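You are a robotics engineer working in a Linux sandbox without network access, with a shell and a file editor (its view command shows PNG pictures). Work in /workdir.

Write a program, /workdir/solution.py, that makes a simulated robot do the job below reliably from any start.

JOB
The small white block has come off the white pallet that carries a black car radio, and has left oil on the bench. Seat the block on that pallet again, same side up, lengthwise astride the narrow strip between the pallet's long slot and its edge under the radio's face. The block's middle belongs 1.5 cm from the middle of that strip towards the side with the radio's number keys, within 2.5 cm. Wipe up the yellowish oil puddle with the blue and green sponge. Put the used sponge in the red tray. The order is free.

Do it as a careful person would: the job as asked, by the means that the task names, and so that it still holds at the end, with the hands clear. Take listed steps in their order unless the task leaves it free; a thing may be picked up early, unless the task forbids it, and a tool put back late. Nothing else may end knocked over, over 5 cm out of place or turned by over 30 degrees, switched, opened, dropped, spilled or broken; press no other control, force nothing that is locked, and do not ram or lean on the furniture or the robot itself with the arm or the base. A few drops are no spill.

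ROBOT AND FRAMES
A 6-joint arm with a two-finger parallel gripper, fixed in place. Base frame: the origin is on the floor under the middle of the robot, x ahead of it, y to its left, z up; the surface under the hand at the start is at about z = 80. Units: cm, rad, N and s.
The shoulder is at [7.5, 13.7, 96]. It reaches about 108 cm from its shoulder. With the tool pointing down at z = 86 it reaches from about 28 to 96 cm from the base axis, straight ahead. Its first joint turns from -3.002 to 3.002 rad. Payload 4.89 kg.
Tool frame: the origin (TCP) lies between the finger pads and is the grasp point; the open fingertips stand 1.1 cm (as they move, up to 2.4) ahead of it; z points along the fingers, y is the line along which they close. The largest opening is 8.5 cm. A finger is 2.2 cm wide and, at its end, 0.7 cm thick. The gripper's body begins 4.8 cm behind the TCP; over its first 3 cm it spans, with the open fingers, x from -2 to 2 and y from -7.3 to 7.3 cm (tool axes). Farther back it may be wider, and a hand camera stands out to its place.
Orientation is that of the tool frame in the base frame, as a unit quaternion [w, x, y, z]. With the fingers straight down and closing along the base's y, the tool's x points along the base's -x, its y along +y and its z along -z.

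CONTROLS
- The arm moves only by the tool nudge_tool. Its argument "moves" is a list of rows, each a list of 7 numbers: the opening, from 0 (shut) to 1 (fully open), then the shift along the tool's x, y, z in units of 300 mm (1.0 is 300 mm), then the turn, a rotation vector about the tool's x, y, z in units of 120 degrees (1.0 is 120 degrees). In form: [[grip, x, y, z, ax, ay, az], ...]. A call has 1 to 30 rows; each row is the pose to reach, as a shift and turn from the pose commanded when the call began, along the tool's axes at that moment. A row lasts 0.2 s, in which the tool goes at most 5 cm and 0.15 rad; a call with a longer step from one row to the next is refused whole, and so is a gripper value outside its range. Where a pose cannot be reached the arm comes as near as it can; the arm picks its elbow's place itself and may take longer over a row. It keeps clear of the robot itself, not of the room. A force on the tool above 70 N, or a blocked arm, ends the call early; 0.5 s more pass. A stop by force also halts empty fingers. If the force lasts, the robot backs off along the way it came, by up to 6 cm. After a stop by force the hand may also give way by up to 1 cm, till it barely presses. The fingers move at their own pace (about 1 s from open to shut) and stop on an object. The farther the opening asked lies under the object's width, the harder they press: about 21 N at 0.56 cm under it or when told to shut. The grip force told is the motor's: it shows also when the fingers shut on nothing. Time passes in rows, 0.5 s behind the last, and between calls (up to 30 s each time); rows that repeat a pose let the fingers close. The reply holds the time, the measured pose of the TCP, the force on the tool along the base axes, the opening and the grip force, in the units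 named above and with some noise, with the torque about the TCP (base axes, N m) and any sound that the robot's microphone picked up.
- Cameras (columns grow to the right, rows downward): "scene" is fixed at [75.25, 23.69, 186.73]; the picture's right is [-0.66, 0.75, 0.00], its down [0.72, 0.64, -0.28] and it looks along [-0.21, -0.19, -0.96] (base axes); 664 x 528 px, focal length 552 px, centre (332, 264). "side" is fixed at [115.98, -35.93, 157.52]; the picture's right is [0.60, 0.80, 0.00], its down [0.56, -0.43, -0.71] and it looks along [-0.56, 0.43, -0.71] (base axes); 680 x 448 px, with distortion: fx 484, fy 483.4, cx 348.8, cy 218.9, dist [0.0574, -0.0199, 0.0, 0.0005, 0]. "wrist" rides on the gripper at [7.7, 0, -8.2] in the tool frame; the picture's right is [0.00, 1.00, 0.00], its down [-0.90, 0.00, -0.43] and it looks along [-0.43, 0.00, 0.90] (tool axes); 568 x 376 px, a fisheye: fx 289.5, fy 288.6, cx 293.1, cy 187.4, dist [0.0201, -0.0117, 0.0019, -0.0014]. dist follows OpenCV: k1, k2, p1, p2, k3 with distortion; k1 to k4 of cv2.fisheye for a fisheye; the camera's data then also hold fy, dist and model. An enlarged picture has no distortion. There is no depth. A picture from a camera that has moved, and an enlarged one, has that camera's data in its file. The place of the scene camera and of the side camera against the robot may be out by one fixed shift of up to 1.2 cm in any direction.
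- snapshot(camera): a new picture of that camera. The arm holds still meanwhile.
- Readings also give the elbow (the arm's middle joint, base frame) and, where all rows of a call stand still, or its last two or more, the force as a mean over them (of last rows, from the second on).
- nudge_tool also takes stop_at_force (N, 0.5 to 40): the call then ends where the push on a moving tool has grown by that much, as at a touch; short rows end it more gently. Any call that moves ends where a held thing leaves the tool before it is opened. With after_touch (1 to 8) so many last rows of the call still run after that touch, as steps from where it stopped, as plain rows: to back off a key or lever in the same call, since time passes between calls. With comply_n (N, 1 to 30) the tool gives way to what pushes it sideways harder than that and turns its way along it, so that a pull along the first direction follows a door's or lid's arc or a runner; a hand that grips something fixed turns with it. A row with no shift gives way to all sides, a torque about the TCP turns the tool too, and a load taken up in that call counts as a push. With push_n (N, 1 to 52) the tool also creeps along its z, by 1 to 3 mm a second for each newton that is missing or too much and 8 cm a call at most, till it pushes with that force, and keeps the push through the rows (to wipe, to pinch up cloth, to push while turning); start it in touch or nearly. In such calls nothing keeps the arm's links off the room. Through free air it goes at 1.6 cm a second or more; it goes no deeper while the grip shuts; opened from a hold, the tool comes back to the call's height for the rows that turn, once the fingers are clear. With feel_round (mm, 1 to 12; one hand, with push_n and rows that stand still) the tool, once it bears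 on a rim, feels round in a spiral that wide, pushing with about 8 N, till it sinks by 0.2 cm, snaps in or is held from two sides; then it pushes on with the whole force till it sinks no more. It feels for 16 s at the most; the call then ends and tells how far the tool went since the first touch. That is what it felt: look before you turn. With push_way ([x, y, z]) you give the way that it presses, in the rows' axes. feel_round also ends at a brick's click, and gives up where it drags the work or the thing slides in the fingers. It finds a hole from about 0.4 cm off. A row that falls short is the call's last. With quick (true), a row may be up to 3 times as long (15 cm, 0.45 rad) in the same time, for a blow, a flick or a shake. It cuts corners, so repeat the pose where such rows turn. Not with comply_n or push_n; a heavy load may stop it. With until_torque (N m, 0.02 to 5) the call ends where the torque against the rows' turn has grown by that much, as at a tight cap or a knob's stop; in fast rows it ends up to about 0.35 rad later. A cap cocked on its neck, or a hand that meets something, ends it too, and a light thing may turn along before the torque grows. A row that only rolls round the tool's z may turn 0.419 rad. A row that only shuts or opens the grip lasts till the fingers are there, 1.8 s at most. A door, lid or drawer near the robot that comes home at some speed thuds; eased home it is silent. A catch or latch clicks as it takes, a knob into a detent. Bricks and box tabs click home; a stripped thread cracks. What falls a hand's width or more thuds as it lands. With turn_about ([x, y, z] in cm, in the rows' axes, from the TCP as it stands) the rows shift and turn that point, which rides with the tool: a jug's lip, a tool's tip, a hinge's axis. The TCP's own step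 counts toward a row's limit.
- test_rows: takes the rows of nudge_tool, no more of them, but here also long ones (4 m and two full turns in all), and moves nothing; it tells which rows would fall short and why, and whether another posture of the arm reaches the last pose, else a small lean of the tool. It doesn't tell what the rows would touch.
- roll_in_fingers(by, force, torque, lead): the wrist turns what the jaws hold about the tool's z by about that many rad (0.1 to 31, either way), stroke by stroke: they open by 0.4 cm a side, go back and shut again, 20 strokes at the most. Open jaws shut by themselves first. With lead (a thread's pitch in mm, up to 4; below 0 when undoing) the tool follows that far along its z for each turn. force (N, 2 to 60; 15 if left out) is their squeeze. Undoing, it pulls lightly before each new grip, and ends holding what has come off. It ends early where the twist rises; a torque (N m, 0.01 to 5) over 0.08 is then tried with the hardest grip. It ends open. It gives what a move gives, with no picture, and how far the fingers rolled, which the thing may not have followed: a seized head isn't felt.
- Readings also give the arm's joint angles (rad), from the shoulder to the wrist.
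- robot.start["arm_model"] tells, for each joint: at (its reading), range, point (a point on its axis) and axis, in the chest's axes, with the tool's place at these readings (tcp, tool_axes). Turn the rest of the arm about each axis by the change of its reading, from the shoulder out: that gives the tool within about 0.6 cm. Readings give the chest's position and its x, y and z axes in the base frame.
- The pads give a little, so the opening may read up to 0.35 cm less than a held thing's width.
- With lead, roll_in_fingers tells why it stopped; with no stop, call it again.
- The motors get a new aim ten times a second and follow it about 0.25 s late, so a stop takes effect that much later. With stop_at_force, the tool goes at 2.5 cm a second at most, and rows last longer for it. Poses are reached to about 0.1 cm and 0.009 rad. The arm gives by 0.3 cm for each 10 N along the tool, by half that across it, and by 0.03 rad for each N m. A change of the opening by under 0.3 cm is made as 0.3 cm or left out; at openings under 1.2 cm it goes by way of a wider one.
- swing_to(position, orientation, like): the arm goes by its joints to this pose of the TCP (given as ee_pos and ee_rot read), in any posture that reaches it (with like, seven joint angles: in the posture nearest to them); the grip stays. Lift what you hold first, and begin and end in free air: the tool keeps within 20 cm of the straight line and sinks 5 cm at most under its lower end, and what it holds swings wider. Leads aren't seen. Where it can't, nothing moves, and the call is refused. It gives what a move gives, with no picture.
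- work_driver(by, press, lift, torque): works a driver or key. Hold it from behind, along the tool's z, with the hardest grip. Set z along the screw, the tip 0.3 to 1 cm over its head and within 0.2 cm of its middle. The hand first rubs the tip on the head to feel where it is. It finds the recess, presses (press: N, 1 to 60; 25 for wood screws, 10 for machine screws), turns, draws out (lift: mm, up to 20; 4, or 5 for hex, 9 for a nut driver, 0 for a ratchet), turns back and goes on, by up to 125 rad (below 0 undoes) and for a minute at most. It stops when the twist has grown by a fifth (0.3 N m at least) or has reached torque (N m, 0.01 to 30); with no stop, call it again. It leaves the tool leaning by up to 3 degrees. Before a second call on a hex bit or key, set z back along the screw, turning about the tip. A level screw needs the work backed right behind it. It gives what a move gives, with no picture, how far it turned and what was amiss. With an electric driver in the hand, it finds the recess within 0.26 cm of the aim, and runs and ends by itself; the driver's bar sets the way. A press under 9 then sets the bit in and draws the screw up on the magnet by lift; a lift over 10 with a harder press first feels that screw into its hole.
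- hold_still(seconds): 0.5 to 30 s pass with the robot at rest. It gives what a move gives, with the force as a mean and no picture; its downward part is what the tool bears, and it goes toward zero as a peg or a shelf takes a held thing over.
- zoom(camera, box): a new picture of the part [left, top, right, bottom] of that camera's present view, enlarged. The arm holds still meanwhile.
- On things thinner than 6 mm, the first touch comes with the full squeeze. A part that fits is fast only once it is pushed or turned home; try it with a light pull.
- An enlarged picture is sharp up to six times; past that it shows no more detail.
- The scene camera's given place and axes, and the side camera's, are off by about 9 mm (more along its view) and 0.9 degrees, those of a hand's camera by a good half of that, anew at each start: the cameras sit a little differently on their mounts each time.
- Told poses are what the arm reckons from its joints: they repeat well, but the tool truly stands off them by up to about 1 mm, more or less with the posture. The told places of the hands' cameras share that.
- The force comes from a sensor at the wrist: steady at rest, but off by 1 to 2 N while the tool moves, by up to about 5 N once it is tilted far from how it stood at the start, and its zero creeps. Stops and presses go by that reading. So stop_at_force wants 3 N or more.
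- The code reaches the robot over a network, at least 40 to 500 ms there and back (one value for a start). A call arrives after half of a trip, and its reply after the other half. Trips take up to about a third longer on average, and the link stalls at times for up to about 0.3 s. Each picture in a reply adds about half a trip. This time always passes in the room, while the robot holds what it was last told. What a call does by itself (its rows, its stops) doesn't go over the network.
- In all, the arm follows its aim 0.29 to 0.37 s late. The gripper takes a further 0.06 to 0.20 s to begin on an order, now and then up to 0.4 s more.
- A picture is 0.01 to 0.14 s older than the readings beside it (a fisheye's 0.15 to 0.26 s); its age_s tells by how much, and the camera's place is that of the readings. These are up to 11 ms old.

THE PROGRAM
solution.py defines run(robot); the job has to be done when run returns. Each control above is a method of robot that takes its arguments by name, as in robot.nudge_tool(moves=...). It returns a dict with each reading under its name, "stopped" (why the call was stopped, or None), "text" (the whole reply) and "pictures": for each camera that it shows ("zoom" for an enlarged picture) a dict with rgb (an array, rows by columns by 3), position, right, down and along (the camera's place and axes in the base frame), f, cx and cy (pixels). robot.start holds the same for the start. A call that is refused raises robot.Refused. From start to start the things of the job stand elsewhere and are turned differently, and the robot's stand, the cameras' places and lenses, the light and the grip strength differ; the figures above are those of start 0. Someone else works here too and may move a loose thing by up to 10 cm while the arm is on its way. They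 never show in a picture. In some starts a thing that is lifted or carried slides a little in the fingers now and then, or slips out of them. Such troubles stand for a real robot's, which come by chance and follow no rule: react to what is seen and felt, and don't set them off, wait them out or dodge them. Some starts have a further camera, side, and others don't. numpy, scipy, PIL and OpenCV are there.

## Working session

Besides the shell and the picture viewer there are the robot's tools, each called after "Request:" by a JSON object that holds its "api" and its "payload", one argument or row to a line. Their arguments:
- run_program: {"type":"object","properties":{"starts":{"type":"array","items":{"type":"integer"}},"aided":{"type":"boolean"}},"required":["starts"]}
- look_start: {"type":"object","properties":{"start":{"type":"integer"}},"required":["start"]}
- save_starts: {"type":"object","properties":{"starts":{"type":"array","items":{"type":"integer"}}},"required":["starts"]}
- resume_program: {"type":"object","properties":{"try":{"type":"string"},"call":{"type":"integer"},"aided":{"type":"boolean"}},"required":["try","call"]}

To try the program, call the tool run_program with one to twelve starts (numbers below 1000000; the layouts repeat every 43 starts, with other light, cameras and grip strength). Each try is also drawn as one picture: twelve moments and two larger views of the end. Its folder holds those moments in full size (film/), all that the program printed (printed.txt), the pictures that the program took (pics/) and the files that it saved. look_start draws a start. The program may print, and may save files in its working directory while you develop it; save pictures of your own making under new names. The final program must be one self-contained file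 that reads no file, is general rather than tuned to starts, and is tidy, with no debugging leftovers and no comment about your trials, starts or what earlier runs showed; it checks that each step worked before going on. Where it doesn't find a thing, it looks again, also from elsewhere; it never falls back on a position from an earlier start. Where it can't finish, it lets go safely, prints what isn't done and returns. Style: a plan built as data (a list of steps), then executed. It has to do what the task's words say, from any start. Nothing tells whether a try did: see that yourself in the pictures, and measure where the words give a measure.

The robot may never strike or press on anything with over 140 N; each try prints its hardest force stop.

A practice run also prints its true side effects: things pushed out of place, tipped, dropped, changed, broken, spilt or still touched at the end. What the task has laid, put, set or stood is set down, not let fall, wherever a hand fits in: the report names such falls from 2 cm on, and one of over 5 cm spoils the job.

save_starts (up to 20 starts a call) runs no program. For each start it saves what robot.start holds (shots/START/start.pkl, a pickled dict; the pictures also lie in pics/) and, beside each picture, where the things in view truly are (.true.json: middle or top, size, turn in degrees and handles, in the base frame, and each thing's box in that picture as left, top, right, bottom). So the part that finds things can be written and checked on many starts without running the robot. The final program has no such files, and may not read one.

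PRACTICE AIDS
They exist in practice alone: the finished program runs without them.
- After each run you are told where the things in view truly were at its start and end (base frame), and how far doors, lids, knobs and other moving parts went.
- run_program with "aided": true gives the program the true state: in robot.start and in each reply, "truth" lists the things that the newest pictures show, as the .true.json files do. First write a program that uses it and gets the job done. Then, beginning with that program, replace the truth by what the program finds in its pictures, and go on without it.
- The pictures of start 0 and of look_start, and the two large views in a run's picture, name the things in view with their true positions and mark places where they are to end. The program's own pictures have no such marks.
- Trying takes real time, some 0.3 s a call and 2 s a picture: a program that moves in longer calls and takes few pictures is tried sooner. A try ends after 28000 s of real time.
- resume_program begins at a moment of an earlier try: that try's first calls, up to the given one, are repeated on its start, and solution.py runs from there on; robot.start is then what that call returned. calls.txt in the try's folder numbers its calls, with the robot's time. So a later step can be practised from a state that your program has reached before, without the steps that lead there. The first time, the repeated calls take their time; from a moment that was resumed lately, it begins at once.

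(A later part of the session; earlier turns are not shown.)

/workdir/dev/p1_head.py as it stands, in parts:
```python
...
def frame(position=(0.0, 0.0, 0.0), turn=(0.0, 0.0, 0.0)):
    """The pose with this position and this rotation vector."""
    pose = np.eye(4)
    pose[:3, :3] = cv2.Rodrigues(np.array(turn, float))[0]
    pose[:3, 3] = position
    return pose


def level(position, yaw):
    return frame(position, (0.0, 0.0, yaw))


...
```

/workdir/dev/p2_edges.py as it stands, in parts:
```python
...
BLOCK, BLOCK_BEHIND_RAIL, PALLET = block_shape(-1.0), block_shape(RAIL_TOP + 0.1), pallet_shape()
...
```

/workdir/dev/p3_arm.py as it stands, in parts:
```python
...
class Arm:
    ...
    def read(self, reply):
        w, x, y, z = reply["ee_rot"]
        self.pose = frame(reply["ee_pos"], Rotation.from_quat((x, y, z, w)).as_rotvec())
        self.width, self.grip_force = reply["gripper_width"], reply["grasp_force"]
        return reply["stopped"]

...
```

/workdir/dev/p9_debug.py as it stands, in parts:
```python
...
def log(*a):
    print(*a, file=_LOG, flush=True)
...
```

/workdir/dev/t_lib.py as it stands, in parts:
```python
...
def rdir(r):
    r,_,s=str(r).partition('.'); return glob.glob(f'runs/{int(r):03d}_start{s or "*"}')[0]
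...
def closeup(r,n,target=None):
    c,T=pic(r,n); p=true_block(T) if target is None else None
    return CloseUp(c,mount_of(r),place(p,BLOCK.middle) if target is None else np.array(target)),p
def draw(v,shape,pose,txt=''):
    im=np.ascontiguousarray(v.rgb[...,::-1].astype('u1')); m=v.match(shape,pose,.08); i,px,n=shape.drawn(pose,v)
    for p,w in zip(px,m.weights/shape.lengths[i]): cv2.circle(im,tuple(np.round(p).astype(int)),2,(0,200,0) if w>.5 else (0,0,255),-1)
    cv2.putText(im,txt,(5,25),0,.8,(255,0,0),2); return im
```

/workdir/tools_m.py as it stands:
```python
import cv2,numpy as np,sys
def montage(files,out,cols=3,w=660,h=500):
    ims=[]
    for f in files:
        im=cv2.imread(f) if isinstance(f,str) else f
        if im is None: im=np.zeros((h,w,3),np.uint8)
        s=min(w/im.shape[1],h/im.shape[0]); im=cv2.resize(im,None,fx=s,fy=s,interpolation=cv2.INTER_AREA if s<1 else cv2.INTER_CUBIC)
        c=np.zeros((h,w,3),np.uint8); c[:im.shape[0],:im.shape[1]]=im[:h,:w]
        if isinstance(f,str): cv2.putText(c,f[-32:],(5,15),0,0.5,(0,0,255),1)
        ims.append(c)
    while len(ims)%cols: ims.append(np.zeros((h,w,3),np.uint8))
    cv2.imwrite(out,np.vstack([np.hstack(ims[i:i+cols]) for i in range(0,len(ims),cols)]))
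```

Request:
{"api": "run_program", "payload": {
  "starts": [43,44,45,46,47,48,49,50,51,52],
  "aided": true
}}

```text
start 43: the program ran to its end; ended at 153 s after 103 calls; force stops 0; side effects: none; picture: runs/016_start43/film.png
truly, at the start (base frame, cm): small white edge block middle [84.9, 0.9, 80.9], turned 63.0 degrees; pallet front edge top [90.7, 16.8, 80.0], turned -45.0 degrees; sponge middle [40.2, 12.0, 81.6]; reject tray middle [73.2, -20.3, 82.7], turned 4.0 degrees; scan button middle [46.9, 28.8, 82.6], slid to -0.0 (shut 0.0, open 0.2)
truly, at the end (base frame, cm): small white edge block middle [90.8, 16.8, 80.9], turned -44.0 degrees; pallet front edge top [90.7, 16.8, 80.0], turned -45.0 degrees; sponge middle [72.9, -20.1, 82.0]; reject tray middle [73.2, -20.3, 82.7], turned 4.0 degrees; radio upper right soft key middle [97.6, 16.8, 90.2], slid to -0.0 (shut 0.0, open 0.1); radio upper left soft key middle [88.9, 25.5, 90.2], slid to -0.0 (shut 0.0, open 0.1); radio lower right soft key middle [97.4, 16.6, 88.1], slid to -0.0 (shut 0.0, open 0.1); radio seek key middle [92.6, 20.5, 84.4], slid to -0.0 (shut 0.0, open 0.1); radio lower left soft key middle [88.7, 25.3, 88.1], slid to -0.0 (shut 0.0, open 0.1); radio tone key middle [94.4, 18.7, 84.4], slid to -0.0 (shut 0.0, open 0.1); radio back key middle [90.8, 22.4, 84.4], slid to -0.0 (shut 0.0, open 0.1); radio star key middle [98.9, 15.3, 88.2], slid to -0.0 (shut 0.0, open 0.1); radio am key middle [87.4, 27.6, 92.0], slid to -0.0 (shut 0.0, open 0.1); radio disc key middle [87.3, 27.5, 90.4], slid to -0.0 (shut 0.0, open 0.1); radio number two key middle [100.5, 14.7, 92.1], slid to -0.0 (shut 0.0, open 0.1); radio number five key middle [100.3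, 14.6, 90.8], slid to -0.0 (shut 0.0, open 0.1)
truly, parts that move: scan button slides from 0 (shut) to 2 (open) mm: -0 at the start, -0 to -0 on the way, -0 at the end; radio power key slides from 0 (shut) to 1 (open) mm: -0 at the start, -0 to -0 on the way, -0 at the end; radio am key slides from 0 (shut) to 1 (open) mm: -0 at the start, -0 to -0 on the way, -0 at the end; radio upper left soft key slides from 0 (shut) to 1 (open) mm: -0 at the start, -0 to -0 on the way, -0 at the end; radio aux key slides from 0 (shut) to 1 (open) mm: -0 at the start, -0 to -0 on the way, -0 at the end; radio number one key slides from 0 (shut) to 1 (open) mm: -0 at the start, -0 to -0 on the way, -0 at the end; radio eject key slides from 0 (shut) to 1 (open) mm: -0 at the start, -0 to -0 on the way, -0 at the end; radio upper right soft key slides from 0 (shut) to 1 (open) mm: -0 at the start, -0 to -0 on the way, -0 at the end
done: the pallet is found and measured
done: the block is seated on the pallet
done: the oil is wiped up
done: the sponge lies in the red tray
done: the block is in its seat at the end

start 44: the program ran to its end; ended at 246 s after 126 calls; force stops 0; side effects: none; picture: runs/016_start44/film.png
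truly, at the start (base frame, cm): small white edge block middle [95.4, 1.5, 80.9], turned 24.0 degrees; pallet front edge top [97.8, 16.8, 80.0], turned -45.0 degrees; sponge middle [45.2, 14.3, 81.6]; reject tray middle [86.6, -28.3, 82.7], turned -174.0 degrees; blue print button middle [21.5, 32.8, 87.7], slid to -0.0 (shut 0.0, open 0.2); printer lid middle [24.7, 40.3, 88.2], turned to -0.0 degrees (shut 0.0, open 110.0); scan button middle [53.9, 28.8, 82.6], slid to -0.0 (shut 0.0, open 0.2); label printer plug middle [44.0, 46.2, 86.2], turned -45.0 degrees; yellow code scanner middle [54.8, 28.0, 81.3], turned -45.0 degrees; label printer middle [22.3, 37.9, 83.9], turned -45.0 degrees; label printer cord middle [37.6, 44.2, 80.8]
truly, at the end (base frame, cm): small white edge block middle [98.1, 16.7, 80.9], turned -45.0 degrees; pallet front edge top [97.8, 16.8, 80.0], turned -45.0 degrees; sponge middle [86.3, -28.4, 82.0]; reject tray middle [86.6, -28.3, 82.7], turned -174.0 degrees; radio upper right soft key middle [104.7, 16.8, 90.2], slid to -0.0 (shut 0.0, open 0.1); radio lower right soft key middle [104.5, 16.6, 88.1], slid to -0.0 (shut 0.0, open 0.1); radio upper left soft key middle [96.0, 25.5, 90.2], slid to -0.0 (shut 0.0, open 0.1); radio seek key middle [99.7, 20.5, 84.4], slid to -0.0 (shut 0.0, open 0.1); radio number one key middle [106.4, 15.7, 92.1], slid to -0.0 (shut 0.0, open 0.1); radio number four key middle [106.2, 15.6, 90.8], slid to -0.0 (shut 0.0, open 0.1); radio tone key middle [101.5, 18.7, 84.4], slid to -0.0 (shut 0.0, open 0.1); radio lower left soft key middle [95.8, 25.3, 88.1], slid to -0.0 (shut 0.0, open 0.1); radio number seven key middle [106.1, 15.4, 89.5], slid to -0.0 (shut 0.0, open 0.1); radio back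 key middle [97.8, 22.4, 84.4], slid to -0.0 (shut 0.0, open 0.1); radio star key middle [106.0, 15.3, 88.2], slid to -0.0 (shut 0.0, open 0.1); radio number two key middle [107.5, 14.7, 92.1], slid to -0.0 (shut 0.0, open 0.1)
truly, parts that move: blue print button slides from 0 (shut) to 2 (open) mm: -0 at the start, -0 to -0 on the way, -0 at the end; printer lid turns from 0 (shut) to 110 (open) degrees: -0 at the start, -0 to -0 on the way, -0 at the end; scan button slides from 0 (shut) to 2 (open) mm: -0 at the start, -0 to -0 on the way, -0 at the end; radio power key slides from 0 (shut) to 1 (open) mm: -0 at the start, -0 to -0 on the way, -0 at the end; radio am key slides from 0 (shut) to 1 (open) mm: -0 at the start, -0 to -0 on the way, -0 at the end; radio upper left soft key slides from 0 (shut) to 1 (open) mm: -0 at the start, -0 to -0 on the way, -0 at the end; radio fm key slides from 0 (shut) to 1 (open) mm: -0 at the start, -0 to -0 on the way, -0 at the end; radio disc key slides from 0 (shut) to 1 (open) mm: -0 at the start, -0 to -0 on the way, -0 at the end
done: the pallet is found and measured
done: the block is seated on the pallet
done: the oil is wiped up
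done: the sponge lies in the red tray
done: the block is in its seat at the end

start 45: the program ran to its end; ended at 211 s after 127 calls; force stops 0; side effects: none; picture: runs/016_start45/film.png
truly, at the start (base frame, cm): small white edge block middle [87.2, -1.6, 80.9], turned 41.0 degrees; pallet front edge top [90.7, 16.8, 80.0], turned -45.0 degrees; sponge middle [71.5, 8.9, 81.6]; reject tray middle [75.1, -20.6, 82.7], turned -23.0 degrees
truly, at the end (base frame, cm): small white edge block middle [90.9, 16.8, 80.9], turned -45.0 degrees; pallet front edge top [90.7, 16.8, 80.0], turned -45.0 degrees; sponge middle [74.9, -20.7, 82.0]; reject tray middle [75.1, -20.6, 82.7], turned -23.0 degrees; radio upper right soft key middle [97.6, 16.8, 90.2], slid to -0.0 (shut 0.0, open 0.1); radio lower right soft key middle [97.4, 16.6, 88.1], slid to -0.0 (shut 0.0, open 0.1); radio upper left soft key middle [88.9, 25.5, 90.2], slid to -0.0 (shut 0.0, open 0.1); radio seek key middle [92.6, 20.5, 84.4], slid to -0.0 (shut 0.0, open 0.1); radio lower left soft key middle [88.7, 25.3, 88.1], slid to -0.0 (shut 0.0, open 0.1); radio tone key middle [94.4, 18.7, 84.4], slid to -0.0 (shut 0.0, open 0.1); radio number one key middle [99.3, 15.7, 92.1], slid to -0.0 (shut 0.0, open 0.1); radio number four key middle [99.2, 15.6, 90.8], slid to -0.0 (shut 0.0, open 0.1); radio back key middle [90.8, 22.4, 84.4], slid to -0.0 (shut 0.0, open 0.1); radio number seven key middle [99.1, 15.4, 89.5], slid to -0.0 (shut 0.0, open 0.1); radio star key middle [98.9, 15.3, 88.2], slid to -0.0 (shut 0.0, open 0.1); radio am key middle [87.4, 27.6, 92.0], slid to -0.0 (shut 0.0, open 0.1)
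truly, parts that move: radio power key slides from 0 (shut) to 1 (open) mm: -0 at the start, -0 to -0 on the way, -0 at the end; radio am key slides from 0 (shut) to 1 (open) mm: -0 at the start, -0 to -0 on the way, -0 at the end; radio upper left soft key slides from 0 (shut) to 1 (open) mm: -0 at the start, -0 to -0 on the way, -0 at the end; radio fm key slides from 0 (shut) to 1 (open) mm: -0 at the start, -0 to -0 on the way, -0 at the end; radio disc key slides from 0 (shut) to 1 (open) mm: -0 at the start, -0 to -0 on the way, -0 at the end; radio eject key slides from 0 (shut) to 1 (open) mm: -0 at the start, -0 to -0 on the way, -0 at the end; radio number one key slides from 0 (shut) to 1 (open) mm: -0 at the start, -0 to -0 on the way, -0 at the end; radio upper right soft key slides from 0 (shut) to 1 (open) mm: -0 at the start, -0 to -0 on the way, -0 at the end
done: the pallet is found and measured
done: the block is seated on the pallet
done: the oil is wiped up
done: the sponge lies in the red tray
done: the block is in its seat at the end

start 46: the program ran to its end; ended at 243 s after 131 calls; force stops 0; side effects: none; picture: runs/016_start46/film.png
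truly, at the start (base frame, cm): small white edge block middle [76.2, -1.0, 80.9], turned 57.0 degrees; pallet front edge top [94.2, 20.3, 80.0], turned -45.0 degrees; sponge middle [72.3, 11.0, 81.6]; reject tray middle [95.0, -38.1, 82.7], turned -36.0 degrees; scan button middle [50.4, 32.3, 82.6], slid to -0.0 (shut 0.0, open 0.2); yellow code scanner middle [51.3, 31.5, 81.3], turned -45.0 degrees
truly, at the end (base frame, cm): small white edge block middle [94.6, 20.2, 80.9], turned -45.0 degrees; pallet front edge top [94.2, 20.3, 80.0], turned -45.0 degrees; sponge middle [95.4, -38.3, 82.0]; reject tray middle [94.9, -38.6, 82.7], turned -36.0 degrees; radio upper right soft key middle [101.1, 20.4, 90.2], slid to -0.0 (shut 0.0, open 0.1); radio lower right soft key middle [100.9, 20.2, 88.1], slid to -0.0 (shut 0.0, open 0.1); radio number one key middle [102.8, 19.2, 92.1], slid to -0.0 (shut 0.0, open 0.1); radio number four key middle [102.7, 19.1, 90.8], slid to -0.0 (shut 0.0, open 0.1); radio number seven key middle [102.6, 19.0, 89.5], slid to -0.0 (shut 0.0, open 0.1); radio tone key middle [98.0, 22.2, 84.4], slid to -0.0 (shut 0.0, open 0.1); radio star key middle [102.5, 18.9, 88.2], slid to -0.0 (shut 0.0, open 0.1); radio seek key middle [96.1, 24.0, 84.4], slid to -0.0 (shut 0.0, open 0.1); radio upper left soft key middle [92.4, 29.1, 90.2], slid to -0.0 (shut 0.0, open 0.1); radio number two key middle [104.0, 18.3, 92.1], slid to -0.0 (shut 0.0, open 0.1); radio number five key middle [103.9, 18.1, 90.8], slid to -0.0 (shut 0.0, open 0.1); radio eject key middle [104.2, 18.4, 93.6], slid to -0.0 (shut 0.0, open 0.1)
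truly, parts that move: scan button slides from 0 (shut) to 2 (open) mm: -0 at the start, -0 to -0 on the way, -0 at the end; radio power key slides from 0 (shut) to 1 (open) mm: -0 at the start, -0 to -0 on the way, -0 at the end; radio am key slides from 0 (shut) to 1 (open) mm: -0 at the start, -0 to -0 on the way, -0 at the end; radio upper left soft key slides from 0 (shut) to 1 (open) mm: -0 at the start, -0 to -0 on the way, -0 at the end; radio fm key slides from 0 (shut) to 1 (open) mm: -0 at the start, -0 to -0 on the way, -0 at the end; radio disc key slides from 0 (shut) to 1 (open) mm: -0 at the start, -0 to -0 on the way, -0 at the end; radio aux key slides from 0 (shut) to 1 (open) mm: -0 at the start, -0 to -0 on the way, -0 at the end; radio number one key slides from 0 (shut) to 1 (open) mm: -0 at the start, -0 to -0 on the way, -0 at the end
setback: the block is no longer where it was
done: the pallet is found and measured
done: the block is seated on the pallet
done: the oil is wiped up
done: the sponge lies in the red tray
done: the block is in its seat at the end

start 47: the program ran to its end; ended at 223 s after 127 calls; force stops 0; side effects: none; picture: runs/016_start47/film.png
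truly, at the start (base frame, cm): small white edge block middle [87.5, 5.5, 80.9], turned 154.0 degrees; pallet front edge top [94.3, 13.3, 80.0], turned -45.0 degrees; sponge middle [45.3, -5.0, 81.6]; reject tray middle [79.1, -28.7, 82.7], turned -25.0 degrees
truly, at the end (base frame, cm): small white edge block middle [94.5, 13.2, 80.9], turned -45.0 degrees; pallet front edge top [94.3, 13.3, 80.0], turned -45.0 degrees; sponge middle [79.1, -28.8, 82.0]; reject tray middle [79.1, -28.7, 82.7], turned -25.0 degrees; radio upper right soft key middle [101.1, 13.3, 90.2], slid to -0.0 (shut 0.0, open 0.1); radio lower right soft key middle [100.9, 13.1, 88.1], slid to -0.0 (shut 0.0, open 0.1); radio upper left soft key middle [92.4, 22.0, 90.2], slid to -0.0 (shut 0.0, open 0.1); radio seek key middle [96.1, 17.0, 84.4], slid to -0.0 (shut 0.0, open 0.1); radio lower left soft key middle [92.2, 21.8, 88.1], slid to -0.0 (shut 0.0, open 0.1); radio tone key middle [98.0, 15.2, 84.4], slid to -0.0 (shut 0.0, open 0.1); radio number one key middle [102.8, 12.2, 92.1], slid to -0.0 (shut 0.0, open 0.1); radio number four key middle [102.7, 12.0, 90.8], slid to -0.0 (shut 0.0, open 0.1); radio back key middle [94.3, 18.8, 84.4], slid to -0.0 (shut 0.0, open 0.1); radio number seven key middle [102.6, 11.9, 89.5], slid to -0.0 (shut 0.0, open 0.1); radio star key middle [102.5, 11.8, 88.2], slid to -0.0 (shut 0.0, open 0.1); radio number two key middle [104.0, 11.2, 92.1], slid to -0.0 (shut 0.0, open 0.1)
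truly, parts that move: radio eject key slides from 0 (shut) to 1 (open) mm: -0 at the start, -0 to -0 on the way, -0 at the end; radio number one key slides from 0 (shut) to 1 (open) mm: -0 at the start, -0 to -0 on the way, -0 at the end; radio upper right soft key slides from 0 (shut) to 1 (open) mm: -0 at the start, -0 to -0 on the way, -0 at the end; radio number two key slides from 0 (shut) to 1 (open) mm: -0 at the start, -0 to -0 on the way, -0 at the end; radio number four key slides from 0 (shut) to 1 (open) mm: -0 at the start, -0 to -0 on the way, -0 at the end; radio power key slides from 0 (shut) to 1 (open) mm: -0 at the start, -0 to -0 on the way, -0 at the end; radio am key slides from 0 (shut) to 1 (open) mm: -0 at the start, -0 to -0 on the way, -0 at the end; radio upper left soft key slides from 0 (shut) to 1 (open) mm: -0 at the start, -0 to -0 on the way, -0 at the end
done: the pallet is found and measured
done: the block is seated on the pallet
done: the oil is wiped up
done: the sponge lies in the red tray
done: the block is in its seat at the end

start 48: the program ran to its end; ended at 181 s after 102 calls; force stops 0; side effects: none; picture: runs/016_start48/film.png
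truly, at the start (base frame, cm): small white edge block middle [51.4, -59.0, 80.9], turned -103.0 degrees; pallet front edge top [71.0, -52.3, 80.0], turned -90.0 degrees; sponge middle [29.1, -27.2, 81.6]; reject tray middle [25.3, -77.7, 82.7], turned 39.0 degrees; screwdriver bit middle [46.7, -78.3, 83.1], turned to -0.0 degrees (shut 0.0, open 360.0)
truly, at the end (base frame, cm): small white edge block middle [71.1, -52.6, 80.9], turned -90.0 degrees; pallet front edge top [71.0, -52.3, 80.0], turned -90.0 degrees; sponge middle [25.4, -77.6, 82.0]; reject tray middle [25.3, -77.7, 82.7], turned 39.0 degrees; radio upper right soft key middle [75.9, -57.2, 90.2], slid to -0.0 (shut 0.0, open 0.1); radio upper left soft key middle [75.9, -44.9, 90.2], slid to -0.0 (shut 0.0, open 0.1); radio lower right soft key middle [75.6, -57.2, 88.1], slid to -0.0 (shut 0.0, open 0.1); radio seek key middle [74.9, -51.0, 84.4], slid to -0.0 (shut 0.0, open 0.1); radio lower left soft key middle [75.6, -44.9, 88.1], slid to -0.0 (shut 0.0, open 0.1); radio tone key middle [75.0, -53.6, 84.4], slid to -0.0 (shut 0.0, open 0.1); radio number one key middle [76.3, -59.2, 92.1], slid to -0.0 (shut 0.0, open 0.1); radio number four key middle [76.1, -59.2, 90.8], slid to -0.0 (shut 0.0, open 0.1); radio back key middle [75.0, -48.4, 84.4], slid to -0.0 (shut 0.0, open 0.1); radio am key middle [76.3, -42.3, 92.0], slid to -0.0 (shut 0.0, open 0.1); radio number two key middle [76.4, -60.7, 92.1], slid to -0.0 (shut 0.0, open 0.1); radio number five key middle [76.2, -60.7, 90.8], slid to -0.0 (shut 0.0, open 0.1)
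truly, parts that move: screwdriver bit turns from 0 (shut) to 360 (open) degrees: -0 at the start, -0 to -0 on the way, -0 at the end; radio eject key slides from 0 (shut) to 1 (open) mm: -0 at the start, -0 to -0 on the way, -0 at the end; radio power key slides from 0 (shut) to 1 (open) mm: -0 at the start, -0 to -0 on the way, -0 at the end; radio number one key slides from 0 (shut) to 1 (open) mm: -0 at the start, -0 to -0 on the way, -0 at the end; radio am key slides from 0 (shut) to 1 (open) mm: -0 at the start, -0 to -0 on the way, -0 at the end; radio upper right soft key slides from 0 (shut) to 1 (open) mm: -0 at the start, -0 to -0 on the way, -0 at the end; radio upper left soft key slides from 0 (shut) to 1 (open) mm: -0 at the start, -0 to -0 on the way, -0 at the end; radio number two key slides from 0 (shut) to 1 (open) mm: -0 at the start, -0 to -0 on the way, -0 at the end
done: the pallet is found and measured
done: the block is seated on the pallet
done: the oil is wiped up
done: the sponge lies in the red tray
done: the block is in its seat at the end

start 49: the program ran to its end; ended at 373 s after 229 calls; force stops 0; side effects: none; picture: runs/016_start49/film.png
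truly, at the start (base frame, cm): small white edge block middle [92.1, -2.9, 80.9], turned -90.0 degrees; pallet front edge top [94.3, 13.2, 80.0], turned -45.0 degrees; sponge middle [75.8, 5.2, 81.6]; reject tray middle [87.0, -40.0, 82.7], turned 77.0 degrees; label printer plug middle [40.5, 42.6, 86.2], turned -45.0 degrees; scan button middle [50.4, 25.2, 82.6], slid to -0.0 (shut 0.0, open 0.2); label printer cord middle [34.1, 40.7, 80.8]; printer lid middle [21.2, 36.7, 88.2], turned to -0.0 degrees (shut 0.0, open 110.0); yellow code scanner middle [51.3, 24.4, 81.3], turned -45.0 degrees; blue print button middle [18.0, 29.3, 87.7], slid to -0.0 (shut 0.0, open 0.2); label printer middle [18.8, 34.4, 83.9], turned -45.0 degrees
truly, at the end (base frame, cm): small white edge block middle [94.4, 13.2, 80.9], turned -45.0 degrees; pallet front edge top [94.3, 13.2, 80.0], turned -45.0 degrees; sponge middle [86.2, -39.8, 82.0]; reject tray middle [87.0, -40.0, 82.7], turned 77.0 degrees; radio upper right soft key middle [101.1, 13.3, 90.2], slid to -0.0 (shut 0.0, open 0.1); radio upper left soft key middle [92.4, 21.9, 90.2], slid to -0.0 (shut 0.0, open 0.1); radio lower right soft key middle [100.9, 13.0, 88.1], slid to -0.0 (shut 0.0, open 0.1); radio seek key middle [96.1, 16.9, 84.4], slid to -0.0 (shut 0.0, open 0.1); radio lower left soft key middle [92.2, 21.7, 88.1], slid to -0.0 (shut 0.0, open 0.1); radio tone key middle [98.0, 15.1, 84.4], slid to -0.0 (shut 0.0, open 0.1); radio number one key middle [102.8, 12.1, 92.1], slid to -0.0 (shut 0.0, open 0.1); radio number four key middle [102.7, 12.0, 90.8], slid to -0.0 (shut 0.0, open 0.1); radio back key middle [94.3, 18.8, 84.4], slid to -0.0 (shut 0.0, open 0.1); radio number seven key middle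 [102.6, 11.9, 89.5], slid to -0.0 (shut 0.0, open 0.1); radio star key middle [102.5, 11.7, 88.2], slid to -0.0 (shut 0.0, open 0.1); radio am key middle [91.0, 24.0, 92.0], slid to -0.0 (shut 0.0, open 0.1)
truly, parts that move: scan button slides from 0 (shut) to 2 (open) mm: -0 at the start, -0 to -0 on the way, -0 at the end; printer lid turns from 0 (shut) to 110 (open) degrees: -0 at the start, -0 to -0 on the way, -0 at the end; blue print button slides from 0 (shut) to 2 (open) mm: -0 at the start, -0 to -0 on the way, -0 at the end; radio power key slides from 0 (shut) to 1 (open) mm: -0 at the start, -0 to -0 on the way, -0 at the end; radio am key slides from 0 (shut) to 1 (open) mm: -0 at the start, -0 to -0 on the way, -0 at the end; radio upper left soft key slides from 0 (shut) to 1 (open) mm: -0 at the start, -0 to -0 on the way, -0 at the end; radio fm key slides from 0 (shut) to 1 (open) mm: -0 at the start, -0 to -0 on the way, -0 at the end; radio disc key slides from 0 (shut) to 1 (open) mm: -0 at the start, -0 to -0 on the way, -0 at the end
setback: the block met something on its way to the seat
setback: the thing slipped out of the fingers
done: the pallet is found and measured
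done: the block is seated on the pallet
done: the oil is wiped up
done: the sponge lies in the red tray
done: the block is in its seat at the end

start 50: the program ran to its end; ended at 162 s after 103 calls; force stops 0; side effects: none; picture: runs/016_start50/film.png
truly, at the start (base frame, cm): small white edge block middle [55.1, 54.0, 80.9], turned 177.0 degrees; pallet front edge top [52.3, 71.0, 80.0], turned 0.0 degrees; sponge middle [43.8, 57.1, 81.6]; reject tray middle [64.8, 34.3, 82.7], turned 153.0 degrees; scan button middle [12.8, 48.5, 82.6], slid to -0.0 (shut 0.0, open 0.2); yellow code scanner middle [14.0, 48.5, 81.3], turned 0.0 degrees; radio power key middle [41.4, 76.7, 93.6], slid to -0.0 (shut 0.0, open 0.1); radio fm key middle [40.4, 76.5, 92.0], slid to -0.0 (shut 0.0, open 0.1); radio am key middle [42.3, 76.3, 92.0], slid to -0.0 (shut 0.0, open 0.1); radio aux key middle [40.4, 76.3, 90.4], slid to -0.0 (shut 0.0, open 0.1); radio disc key middle [42.3, 76.1, 90.4], slid to -0.0 (shut 0.0, open 0.1)
truly, at the end (base frame, cm): small white edge block middle [52.6, 71.1, 80.9], turned 0.0 degrees; pallet front edge top [52.3, 71.0, 80.0], turned 0.0 degrees; sponge middle [64.9, 34.3, 82.0]; reject tray middle [64.8, 34.3, 82.7], turned 153.0 degrees; radio upper right soft key middle [57.2, 75.9, 90.2], slid to -0.0 (shut 0.0, open 0.1); radio lower right soft key middle [57.2, 75.6, 88.1], slid to -0.0 (shut 0.0, open 0.1); radio upper left soft key middle [44.9, 75.9, 90.2], slid to -0.0 (shut 0.0, open 0.1); radio seek key middle [51.0, 74.9, 84.4], slid to -0.0 (shut 0.0, open 0.1); radio number one key middle [59.2, 76.3, 92.1], slid to -0.0 (shut 0.0, open 0.1); radio number four key middle [59.2, 76.1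, 90.8], slid to -0.0 (shut 0.0, open 0.1); radio tone key middle [53.6, 75.0, 84.4], slid to -0.0 (shut 0.0, open 0.1); radio number seven key middle [59.2, 75.9, 89.5], slid to -0.0 (shut 0.0, open 0.1); radio lower left soft key middle [44.9, 75.6, 88.1], slid to -0.0 (shut 0.0, open 0.1); radio back key middle [48.4, 75.0, 84.4], slid to -0.0 (shut 0.0, open 0.1); radio star key middle [59.2, 75.8, 88.2], slid to -0.0 (shut 0.0, open 0.1); radio number two key middle [60.7, 76.4, 92.1], slid to -0.0 (shut 0.0, open 0.1)
truly, parts that move: scan button slides from 0 (shut) to 2 (open) mm: -0 at the start, -0 to -0 on the way, -0 at the end; radio power key slides from 0 (shut) to 1 (open) mm: -0 at the start, -0 to -0 on the way, -0 at the end; radio fm key slides from 0 (shut) to 1 (open) mm: -0 at the start, -0 to -0 on the way, -0 at the end; radio am key slides from 0 (shut) to 1 (open) mm: -0 at the start, -0 to -0 on the way, -0 at the end; radio aux key slides from 0 (shut) to 1 (open) mm: -0 at the start, -0 to -0 on the way, -0 at the end; radio disc key slides from 0 (shut) to 1 (open) mm: -0 at the start, -0 to -0 on the way, -0 at the end; radio eject key slides from 0 (shut) to 1 (open) mm: -0 at the start, -0 to -0 on the way, -0 at the end; radio number one key slides from 0 (shut) to 1 (open) mm: -0 at the start, -0 to -0 on the way, -0 at the end
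done: the pallet is found and measured
done: the block is seated on the pallet
done: the oil is wiped up
done: the sponge lies in the red tray
done: the block is in its seat at the end

start 51: the program ran to its end; ended at 257 s after 146 calls; force stops 0; side effects: none; picture: runs/016_start51/film.png
truly, at the start (base frame, cm): small white edge block middle [91.5, 3.0, 80.9], turned 157.0 degrees; pallet front edge top [97.8, 16.8, 80.0], turned -45.0 degrees; sponge middle [77.4, 12.7, 81.6]; reject tray middle [81.4, -17.6, 82.7], turned 51.0 degrees; scan button middle [54.0, 28.8, 82.6], slid to -0.0 (shut 0.0, open 0.2); yellow code scanner middle [54.8, 27.9, 81.3], turned -45.0 degrees; label printer plug middle [44.1, 46.2, 86.2], turned -45.0 degrees; blue print button middle [21.5, 32.8, 87.7], slid to -0.0 (shut 0.0, open 0.2); printer lid middle [24.7, 40.3, 88.2], turned to -0.0 degrees (shut 0.0, open 110.0); label printer cord middle [37.6, 44.2, 80.8]; label printer middle [22.3, 37.9, 83.9], turned -45.0 degrees
truly, at the end (base frame, cm): small white edge block middle [97.9, 16.7, 80.9], turned -45.0 degrees; pallet front edge top [97.8, 16.8, 80.0], turned -45.0 degrees; sponge middle [81.4, -17.7, 82.0]; reject tray middle [81.4, -17.6, 82.7], turned 51.0 degrees; radio upper right soft key middle [104.7, 16.8, 90.2], slid to -0.0 (shut 0.0, open 0.1); radio upper left soft key middle [96.0, 25.5, 90.2], slid to -0.0 (shut 0.0, open 0.1); radio lower right soft key middle [104.5, 16.6, 88.1], slid to -0.0 (shut 0.0, open 0.1); radio seek key middle [99.7, 20.5, 84.4], slid to -0.0 (shut 0.0, open 0.1); radio lower left soft key middle [95.8, 25.3, 88.1], slid to -0.0 (shut 0.0, open 0.1); radio tone key middle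 [101.5, 18.7, 84.4], slid to -0.0 (shut 0.0, open 0.1); radio number one key middle [106.4, 15.7, 92.1], slid to -0.0 (shut 0.0, open 0.1); radio number four key middle [106.3, 15.5, 90.8], slid to -0.0 (shut 0.0, open 0.1); radio back key middle [97.9, 22.3, 84.4], slid to -0.0 (shut 0.0, open 0.1); radio number seven key middle [106.1, 15.4, 89.5], slid to -0.0 (shut 0.0, open 0.1); radio star key middle [106.0, 15.3, 88.2], slid to -0.0 (shut 0.0, open 0.1); radio am key middle [94.5, 27.6, 92.0], slid to -0.0 (shut 0.0, open 0.1)
truly, parts that move: scan button slides from 0 (shut) to 2 (open) mm: -0 at the start, -0 to -0 on the way, -0 at the end; blue print button slides from 0 (shut) to 2 (open) mm: -0 at the start, -0 to -0 on the way, -0 at the end; printer lid turns from 0 (shut) to 110 (open) degrees: -0 at the start, -0 to -0 on the way, -0 at the end; radio power key slides from 0 (shut) to 1 (open) mm: -0 at the start, -0 to -0 on the way, -0 at the end; radio am key slides from 0 (shut) to 1 (open) mm: -0 at the start, -0 to -0 on the way, -0 at the end; radio upper left soft key slides from 0 (shut) to 1 (open) mm: -0 at the start, -0 to -0 on the way, -0 at the end; radio fm key slides from 0 (shut) to 1 (open) mm: -0 at the start, -0 to -0 on the way, -0 at the end; radio disc key slides from 0 (shut) to 1 (open) mm: -0 at the start, -0 to -0 on the way, -0 at the end
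setback: the block is no longer where it was
done: the pallet is found and measured
done: the block is seated on the pallet
done: the oil is wiped up
done: the sponge lies in the red tray
done: the block is in its seat at the end

start 52: the program ran to its end; ended at 178 s after 102 calls; force stops 0; side effects: none; picture: runs/016_start52/film.png
truly, at the start (base frame, cm): small white edge block middle [86.7, 1.0, 80.9], turned -127.0 degrees; pallet front edge top [94.3, 13.3, 80.0], turned -45.0 degrees; sponge middle [69.3, 9.6, 81.6]; reject tray middle [75.0, -25.5, 82.7], turned -118.0 degrees; scan button middle [50.4, 25.3, 82.6], slid to -0.0 (shut 0.0, open 0.2); yellow code scanner middle [51.3, 24.4, 81.3], turned -45.0 degrees; label printer plug middle [40.5, 42.7, 86.2], turned -45.0 degrees
truly, at the end (base frame, cm): small white edge block middle [94.5, 13.1, 80.9], turned -45.0 degrees; pallet front edge top [94.3, 13.3, 80.0], turned -45.0 degrees; sponge middle [75.1, -25.4, 82.0]; reject tray middle [75.0, -25.5, 82.7], turned -118.0 degrees; radio upper right soft key middle [101.1, 13.3, 90.2], slid to -0.0 (shut 0.0, open 0.1); radio lower right soft key middle [100.9, 13.1, 88.1], slid to -0.0 (shut 0.0, open 0.1); radio upper left soft key middle [92.4, 22.0, 90.2], slid to -0.0 (shut 0.0, open 0.1); radio seek key middle [96.1, 17.0, 84.4], slid to -0.0 (shut 0.0, open 0.1); radio number one key middle [102.8, 12.2, 92.1], slid to -0.0 (shut 0.0, open 0.1); radio number four key middle [102.7, 12.0, 90.8], slid to -0.0 (shut 0.0, open 0.1); radio tone key middle [98.0, 15.2, 84.4], slid to -0.0 (shut 0.0, open 0.1); radio lower left soft key middle [92.2, 21.8, 88.1], slid to -0.0 (shut 0.0, open 0.1); radio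 number seven key middle [102.6, 11.9, 89.5], slid to -0.0 (shut 0.0, open 0.1); radio back key middle [94.3, 18.8, 84.4], slid to -0.0 (shut 0.0, open 0.1); radio star key middle [102.5, 11.8, 88.2], slid to -0.0 (shut 0.0, open 0.1); radio number two key middle [104.0, 11.2, 92.1], slid to -0.0 (shut 0.0, open 0.1)
truly, parts that move: scan button slides from 0 (shut) to 2 (open) mm: -0 at the start, -0 to -0 on the way, -0 at the end; radio power key slides from 0 (shut) to 1 (open) mm: -0 at the start, -0 to -0 on the way, -0 at the end; radio am key slides from 0 (shut) to 1 (open) mm: -0 at the start, -0 to -0 on the way, -0 at the end; radio upper left soft key slides from 0 (shut) to 1 (open) mm: -0 at the start, -0 to -0 on the way, -0 at the end; radio fm key slides from 0 (shut) to 1 (open) mm: -0 at the start, -0 to -0 on the way, -0 at the end; radio number one key slides from 0 (shut) to 1 (open) mm: -0 at the start, -0 to -0 on the way, -0 at the end; radio eject key slides from 0 (shut) to 1 (open) mm: -0 at the start, -0 to -0 on the way, -0 at the end; radio disc key slides from 0 (shut) to 1 (open) mm: -0 at the start, -0 to -0 on the way, -0 at the end
done: the pallet is found and measured
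done: the block is seated on the pallet
done: the oil is wiped up
done: the sponge lies in the red tray
done: the block is in its seat at the end
```

```bash
cd /workdir; python3 digest.py 16; python3 show.py 16.49 | cut -c1-170 | sed -n 8,95p
```

```text
43: pal 0.94 err 0.74 2look 0.91 0.88 0.88 hov 0.93 hold 0.85/0.14 edge 0.15 down 0.59 seat -0.07/0.021 -0.05/0.021 | oil 0.0/1.0 sp 0.92 tray 0.92 -0.69 dn 0.49 look 61. in 49.2/0.0 | risky cpu 16
44: pal 0.95 err 0.7 2look 0.81 0.87 0.92 0.9 hov 0.94 0.94 hold 0.86/0.19 edge 0.16 down -0.11 0.02 seat -0.03/0.002 -0.02/0.001 | oil 0.0/1.0 sp 0.94 tray 0.92 -0.69 dn 0.5 look 59. in 48.4/0.0 | risky cpu 18
45: pal 0.96 err 0.59 2look 0.8 0.88 0.88 0.9 hov 0.96 0.93 hold 0.85/0.15 edge 0.22 down -0.02 0.23 seat -0.06/0.003 -0.04/0.001 | oil 0.0/1.0 sp 0.94 tray 0.92 -0.67 dn 0.57 look 60. in 49.0/0.0 | risky cpu 18
46: pal 0.92 err 0.7 2look 0.88 0.89 0.89 0.89 hov 0.07 0.94 hold 0.93/0.25 edge 0.16 down 0.33 seat -0.06/0.004 -0.06/0.004 | oil 0.0/1.0 sp 0.9 tray 0.94 -0.03 dn -0.55 look 131 59. in 44.7/0.0 | risky cpu 19
47: pal 0.96 err 0.55 2look 0.91 0.9 0.89 0.91 hov 0.91 0.94 hold 0.85/0.16 edge 0.18 down 1.04 0.3 seat -0.04/0.001 -0.03/0.001 | oil 0.0/1.0 sp 0.94 tray 0.93 -0.68 dn 0.55 look 61. in 50.1/0.0 | risky cpu 18
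48: pal 0.76 err 0.66 2look 0.91 0.89 0.9 hov 0.93 hold 0.86/0.28 edge 0.3 down 0.34 seat 0.0/0.005 -0.0/0.004 | oil 0.0/1.0 sp 0.94 tray 0.92 -0.7 dn 0.63 look 61. in 50.3/0.0 | risky cpu 16
49: pal 0.95 err 0.69 2look 0.93 0.93 0.91 0.91 0.91 0.92 0.93 0.93 hov 0.95 0.95 0.96 0.93 0.96 0.93 hold 0.93/1.21 0.85/0.17 edge 0.28 down 0.35 0.23 0.27 0.54 seat -0.0/0.003 -0.04/0.003 | oil 0.0/1.0 sp 0.93 tray 0.92 -0.65 dn 0.63 look 62. in 50.4/0.0 | risky cpu 26
50: pal 0.9 err 0.73 2look 0.86 0.89 0.88 hov 0.92 hold 0.85/0.18 edge 0.25 down -0.0 seat 0.01/0.001 0.02/0.001 | oil 0.0/1.0 sp 0.91 tray 0.91 -0.69 dn 0.56 look 59. in 50.0/0.0 | risky cpu 16
51: pal 0.96 err 0.6 2look 0.91 0.87 0.89 0.89 0.85 hov 0.08 0.95 0.92 hold 0.85/0.1 edge 0.19 down 0.08 0.15 seat -0.04/0.001 -0.04/0.001 | oil 0.0/1.0 sp 0.94 tray 0.92 -0.66 dn 0.51 look 61. in 50.4/0.0 | risky cpu 20
52: pal 0.95 err 0.69 2look 0.93 0.92 0.92 hov 0.95 hold 0.85/0.19 edge 0.28 down 0.34 seat 0.01/0.003 0.01/0.002 | oil 0.0/1.0 sp 0.92 tray 0.91 -0.68 dn 0.54 look 61. in 50.8/0.0 | risky cpu 16
PIC 5 call 15 snapshot  [(B[92.1, -2.9, 80.9], -90.0, 0), (S[75.8, 5.2, 81.6]), (T[87.0, -40.0, 82.7], 77.0, 0)]
PIC 6 call 17 zoom  [(B[92.1, -2.9, 80.9], -90.0, 0)
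first look [91.2 -3.5 81. ] [(12.7, 0.93), (12.4, 0.93)]
PIC 7 call 20 zoom  [(B[92.1, -2.9, 80.9], -90.0, 0)
two looks 0.93 [92.14 -2.81 80.99] yaw -90.4 roll -0.2 pitch 0.1
seated? -12.9 -9.77 0.09 0.787
choose take the block 0.06
transfer 0.0 0.36 [91.24 10.05 82.5 ] yaw -45.3 roll -0.0 pitch 0.0
jaws 6.7 6.72 0.1
PIC 8 call 25 zoom  [(B[92.1, -2.9, 80.9], -90.0, 0)
hover 0.95 [92.15 -2.84 80.98] yaw -90.4 roll -0.2 pitch 0.1
jaws 4.25 5.01 26.8
PIC 9 call 32 zoom  [(B[90.5, 9.2, 81.2], -44.0, 44)
hold 0.93 1.21 [92.01 10.8  82.82] yaw -45.0 roll 20.3 pitch 0.2 expected [91.23  9.9  83.07] yaw -45.0 roll -0.4 pitch 0.2
move 13 [90.11  8.89 84.5 ] yaw 0.79 lean 0.44 side 0.00 5.01 26.2 {g: 6.0} stopped in row 4: TOUCH
PRINT setback: the block met something on its way to the seat
move 11 [80.22 -6.52 83.79] yaw 0.79 lean 0.44 side 0.00 5.01 26.5 {g: 4.0} stopped in row 6: TOUCH
jaws 6.7 6.72 0.1
PIC 10 call 44 snapshot  [(B[80.6, -6.1, 80.7], -44.0, 45), (S[75.8, 5.2, 81.6]), (T[87.0, -40.0, 82.7], 77.0, 0)]
PIC 11 call 46 zoom  [(B[80.6, -6.1, 80.7], -44.0, 45)
first look [82.2 -4.5 81. ] [(14.7, 0.96), (14.6, 0.96)]
PIC 12 call 49 zoom  [(B[80.6, -6.1, 80.7], -44.0, 45)
two looks 0.93 [80.62 -5.97 80.73] yaw -43.9 roll 45.2 pitch 0.0
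seated? -23.95 -3.92 0.1 0.789
choose take the block 1.91
transfer 3.14 0.12 [78.77 -7.92 80.96] yaw -45.3 roll -2.9 pitch 0.0
jaws 6.7 6.72 0.1
PIC 13 call 55 zoom  [(B[80.6, -6.1, 80.7], -44.0, 45)
hover 0.95 [80.58 -5.98 80.81] yaw -43.9 roll 45.2 pitch 0.0
jaws 4.25 5.01 26.4
move 10 [ 76.35 -10.27  82.33] yaw -2.36 lean -0.72 side 0.00 5.01 26.4 {g: 4.0} stopped in row 8: TOUCH
set down at 0.35 [77.66 -8.98 81.37] yaw -45.2 roll -2.9 pitch -0.2
jaws 6.2 6.24 0.1
PIC 14 call 69 snapshot  [(B[78.3, -8.3, 80.7], -45.0, 45), (S[75.8, 5.2, 81.6]), (T[87.0, -40.0, 82.7], 77.0, 0)]
PIC 15 call 71 zoom  [(B[78.3, -8.3, 80.7], -45.0, 45)
first look [77.7 -9.  81.4] [(14.1, 0.95), (14.1, 0.95)]
PIC 16 call 74 zoom  [(B[78.3, -8.3, 80.7], -45.0, 45)
two looks 0.91 [78.29 -8.19 80.72] yaw -45.4 roll 45.2 pitch 0.1
seated? -27.17 -3.85 0.09 0.789
choose take the block 1.91
transfer 0.0 -0.6 [77.35 -9.33 80.97] yaw -45.3 roll -2.9 pitch 0.0
jaws 6.7 6.72 0.2
PIC 17 call 79 zoom  [(B[78.3, -8.3, 80.7], -45.0, 45)
hover 0.96 [78.35 -8.19 80.75] yaw -45.4 roll 45.2 pitch 0.0
jaws 4.25 5.01 26.3
move 9 [ 76.2  -10.45  82.48] yaw 0.77 lean 0.24 side -0.00 5.01 26.1 {g: 4.0} stopped in row 8: TOUCH
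set down at 0.23 [77.08 -9.59 81.15] yaw -45.6 roll -3.2 pitch -0.0
jaws 6.2 6.2 0.0
PIC 18 call 93 snapshot  [(B[77.0, -9.7, 80.9], -45.0, 0), (S[75.8, 5.2, 81.6]), (T[87.0, -40.0, 82.7], 77.0, 0)]
PIC 19 call 95 zoom  [(B[77.0, -9.7, 80.9], -45.0, 0)
first look [77.1 -9.6 81.1] [(12.9, 0.9), (12.9, 0.9)]
PIC 20 call 98 zoom  [(B[77.0, -9.7, 80.9], -45.0, 0)
two looks 0.91 [77.04 -9.54 80.97] yaw -45.7 roll -0.3 pitch -0.0
seated? -28.37 -3.93 0.07 0.008
choose take the block 0.03
transfer 0.0 0.36 [91.24 10.05 82.5 ] yaw -45.3 roll -0.0 pitch 0.0
jaws 6.7 6.72 0.1
PIC 21 call 103 zoom  [(B[77.0, -9.7, 80.9], -45.0, 0)
hover 0.93 [77.04 -9.57 81.  ] yaw -45.7 roll -0.3 pitch 0.1
jaws 4.25 5.01 26.3
move 20 [80.74 -5.44 84.02] yaw 0.77 lean 0.36 side 0.00 4.12 0.1 {g: 12.0} stopped in row 11: the held thing left the tool; the commanded pose is now the measured one
PRINT setback: the thing slipped out of the fingers
jaws 6.7 6.76 0.1
PIC 22 call 117 snapshot  [(B[82.8, -4.2, 80.7], -60.0, 45), (S[75.8, 5.2, 81.6]), (T[87.0, -40.0, 82.7], 77.0, 0)]
PIC 23 call 119 zoom  [(B[82.8, -4.2, 80.7], -60.0, 45)
first look [81.8 -4.4 81. ] [(12.3, 0.89), (12.3, 0.88)]
PIC 24 call 122 zoom  [(B[82.8, -4.2, 80.7], -60.0, 45)
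two looks 0.91 [82.86 -4.07 80.78] yaw -60.7 roll 45.2 pitch 0.0
seated? -21.0 -3.97 0.14 0.832
choose take the block 1.94
transfer 0.0 -0.36 [78.77 -7.92 80.96] yaw -45.3 roll -2.9 pitch 0.0
jaws 6.7 6.72 0.1
PIC 25 call 127 zoom  [(B[82.8, -4.2, 80.7], -60.0, 45)
hover 0.96 [82.89 -4.04 80.8 ] yaw -60.7 roll 45.2 pitch 0.0
jaws 4.25 5.01 26.3
move 10 [77.09 -9.54 82.41] yaw 0.78 lean 0.48 side -0.00 5.01 26.3 {g: 4.0} stopped in row 8: TOUCH
set down at 0.27 [78.17 -8.47 81.19] yaw -45.2 roll -3.1 pitch -0.0
jaws 6.2 6.2 0.1
PIC 26 call 141 snapshot  [(B[78.2, -8.4, 80.9], -45.0, 0), (S[75.8, 5.2, 81.6]), (T[87.0, -40.0, 82.7], 77.0, 0)]
PIC 27 call 143 zoom  [(B[78.2, -8.4, 80.9], -45.0, 0)
first look [78.2 -8.5 81.2] [(13.1, 0.91), (13.1, 0.91)]
PIC 28 call 146 zoom  [(B[78.2, -8.4, 80.9], -45.0, 0)
two looks 0.92 [78.22 -8.35 80.99] yaw -45.2 roll -0.3 pitch -0.0
seated? -26.69 -3.92 0.09 0.005
choose take the block 0.02
transfer 0.0 0.36 [91.24 10.05 82.5 ] yaw -45.3 roll -0.0 pitch 0.0
jaws 6.7 6.72 0.0
PIC 29 call 151 zoom  [(B[78.2, -8.4, 80.9], -45.0, 0)
```

```bash
cd /workdir && python3 show.py 16.49 all | sed -n '/^PIC 8 /,/^PIC 10 /p' | cut -c1-200; cat runs/016_start49/calls.txt | sed -n 25,45p | cut -c1-200; python3 show.py 16.49 p 8 9 10
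```

```text
PIC 8 call 25 zoom  [(B[92.1, -2.9, 80.9], -90.0, 0), (S[75.8, 5.2, 81.6]), (T[87.0, -40.0, 82.7], 77.0, 0)]
fits 13.4 0.96 [92.15 -2.84 80.98] yaw -90.3 roll -0.5 pitch 0.4 flat 13.4 0.96
hover 0.95 [92.15 -2.84 80.98] yaw -90.4 roll -0.2 pitch 0.1
move 2 [89.79 -2.83 84.89] yaw -0.01 lean 0.37 side 0.00 6.72 0.2 {} None
   call 27 t 41.3 F [-0.9, 0.5, 0.2] []
move 6 [90.64 -2.78 82.45] yaw -0.01 lean 0.37 side -0.01 6.72 0.1 {g: 4.0} None
jaws 4.25 5.01 26.8
choose get there 0.0
   call 30 t 50.7 F [-0.1, -2.4, 8.9] []
move 14 [90.16  8.82 84.56] yaw 0.79 lean 0.37 side 0.00 5.01 26.1 {g: 12.0} None
PIC 9 call 32 zoom  [(B[90.5, 9.2, 81.2], -44.0, 44), (S[75.8, 5.2, 81.6]), (T[87.0, -40.0, 82.7], 77.0, 0)]
hold 0.93 1.21 [92.01 10.8  82.82] yaw -45.0 roll 20.3 pitch 0.2 expected [91.23  9.9  83.07] yaw -45.0 roll -0.4 pitch 0.2
   call 33 t 53.7 F [-1.3, -0.4, 0.6] []
move 13 [90.11  8.89 84.5 ] yaw 0.79 lean 0.44 side 0.00 5.01 26.2 {g: 6.0} stopped in row 4: TOUCH
PRINT setback: the block met something on its way to the seat
choose get there 0.0
   call 35 t 62.9 F [-0.7, -0.3, 0.2] []
move 20 [80.21 -6.52 84.54] yaw 0.79 lean 0.44 side 0.00 5.01 26.7 {g: 12.0} None
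   call 36 t 64.7 F [-1.1, 0.0, 0.5] []
move 11 [80.22 -6.52 83.79] yaw 0.79 lean 0.44 side 0.00 5.01 26.5 {g: 4.0} stopped in row 6: TOUCH
jaws 6.7 6.72 0.1
move 5 [77.81 -8.87 91.01] yaw 0.79 lean 0.44 side 0.00 6.72 0.0 {} None
jaws 8.5 8.52 0.0
choose look at it 0.0
choose get there 0.0
move 8 [ 79.78  -4.33 102.97] yaw -0.06 lean -0.00 side -0.00 8.52 0.2 {} None
PIC 10 call 44 snapshot  [(B[80.6, -6.1, 80.7], -44.0, 45), (S[75.8, 5.2, 81.6]), (T[87.0, -40.0, 82.7], 77.0, 0)]
25 38.0 s zoom
26 39.4 s nudge_tool
27 41.3 s nudge_tool
28 43.3 s nudge_tool
29 44.6 s hold_still
30 50.7 s nudge_tool
31 51.8 s hold_still
32 51.9 s zoom
33 53.7 s nudge_tool
34 54.9 s hold_still
35 62.9 s nudge_tool
36 64.7 s nudge_tool
37 66.0 s nudge_tool
38 67.2 s hold_still
39 68.9 s nudge_tool
40 70.2 s nudge_tool
41 71.4 s hold_still
42 73.7 s nudge_tool
43 74.9 s hold_still
44 75.0 s snapshot
45 76.5 s hold_still
```

View /workdir/tmp/a.png

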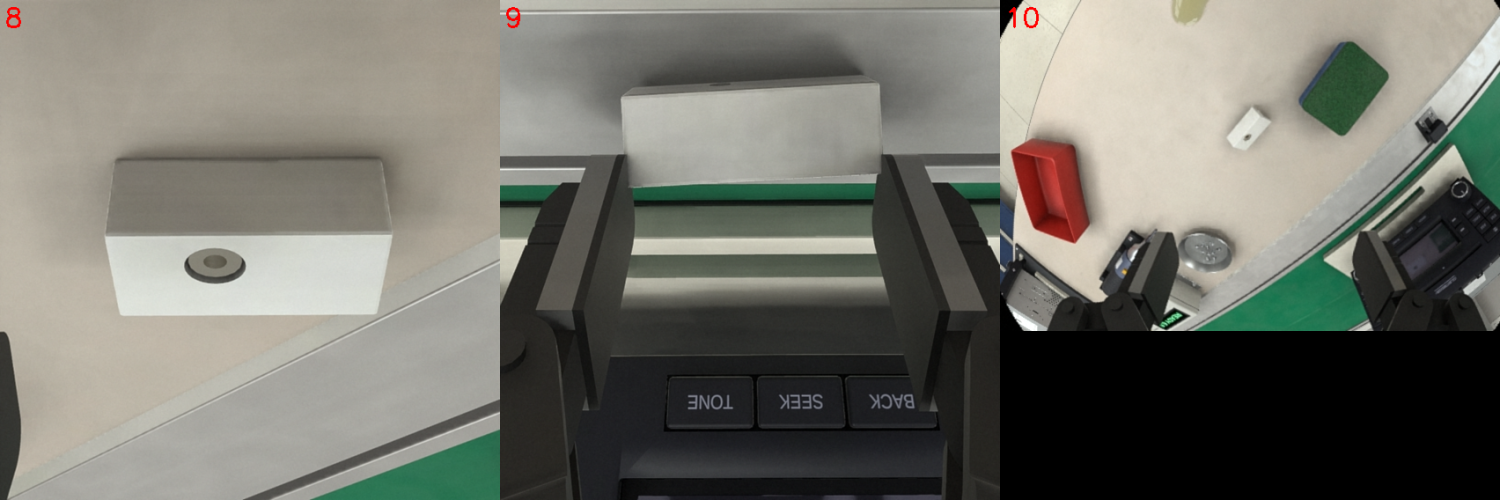

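```bash
cd /workdir && cat > dev/t_hold.py <<'EOF'
exec(open('dev/t_lib.py').read())
def holds(r):
    L=open(rdir(r)+'/log.txt').read().splitlines(); out=[]
    for l in L:
        if l.startswith('PIC'): n=int(l.split()[1])
        if l.startswith('hold '):
            ps=[]
            for m in re.finditer(r'\[([^\]]*)\] yaw (\S+) roll (\S+) pitch (\S+)',l):
                ps.append(level(np.array(m[1].split(),float),math.radians(float(m[2])+90))@frame(turn=(0,math.radians(float(m[3])),0))@frame(-BLOCK.middle))
            out.append((n,*ps))
    return out
if __name__=='__main__':
    ims=[]
    for r in sys.argv[1:]:
        for n,fit,exp in holds(r):
            v,p=closeup(r,n)
            ims+=[draw(v,BLOCK,fit,r+' fit'),draw(v,BLOCK,p,'true')]
    montage(ims,'tmp/a.png',4,400,400)
EOF
python3 dev/t_hold.py 16.49
```

```text
(no output)
```

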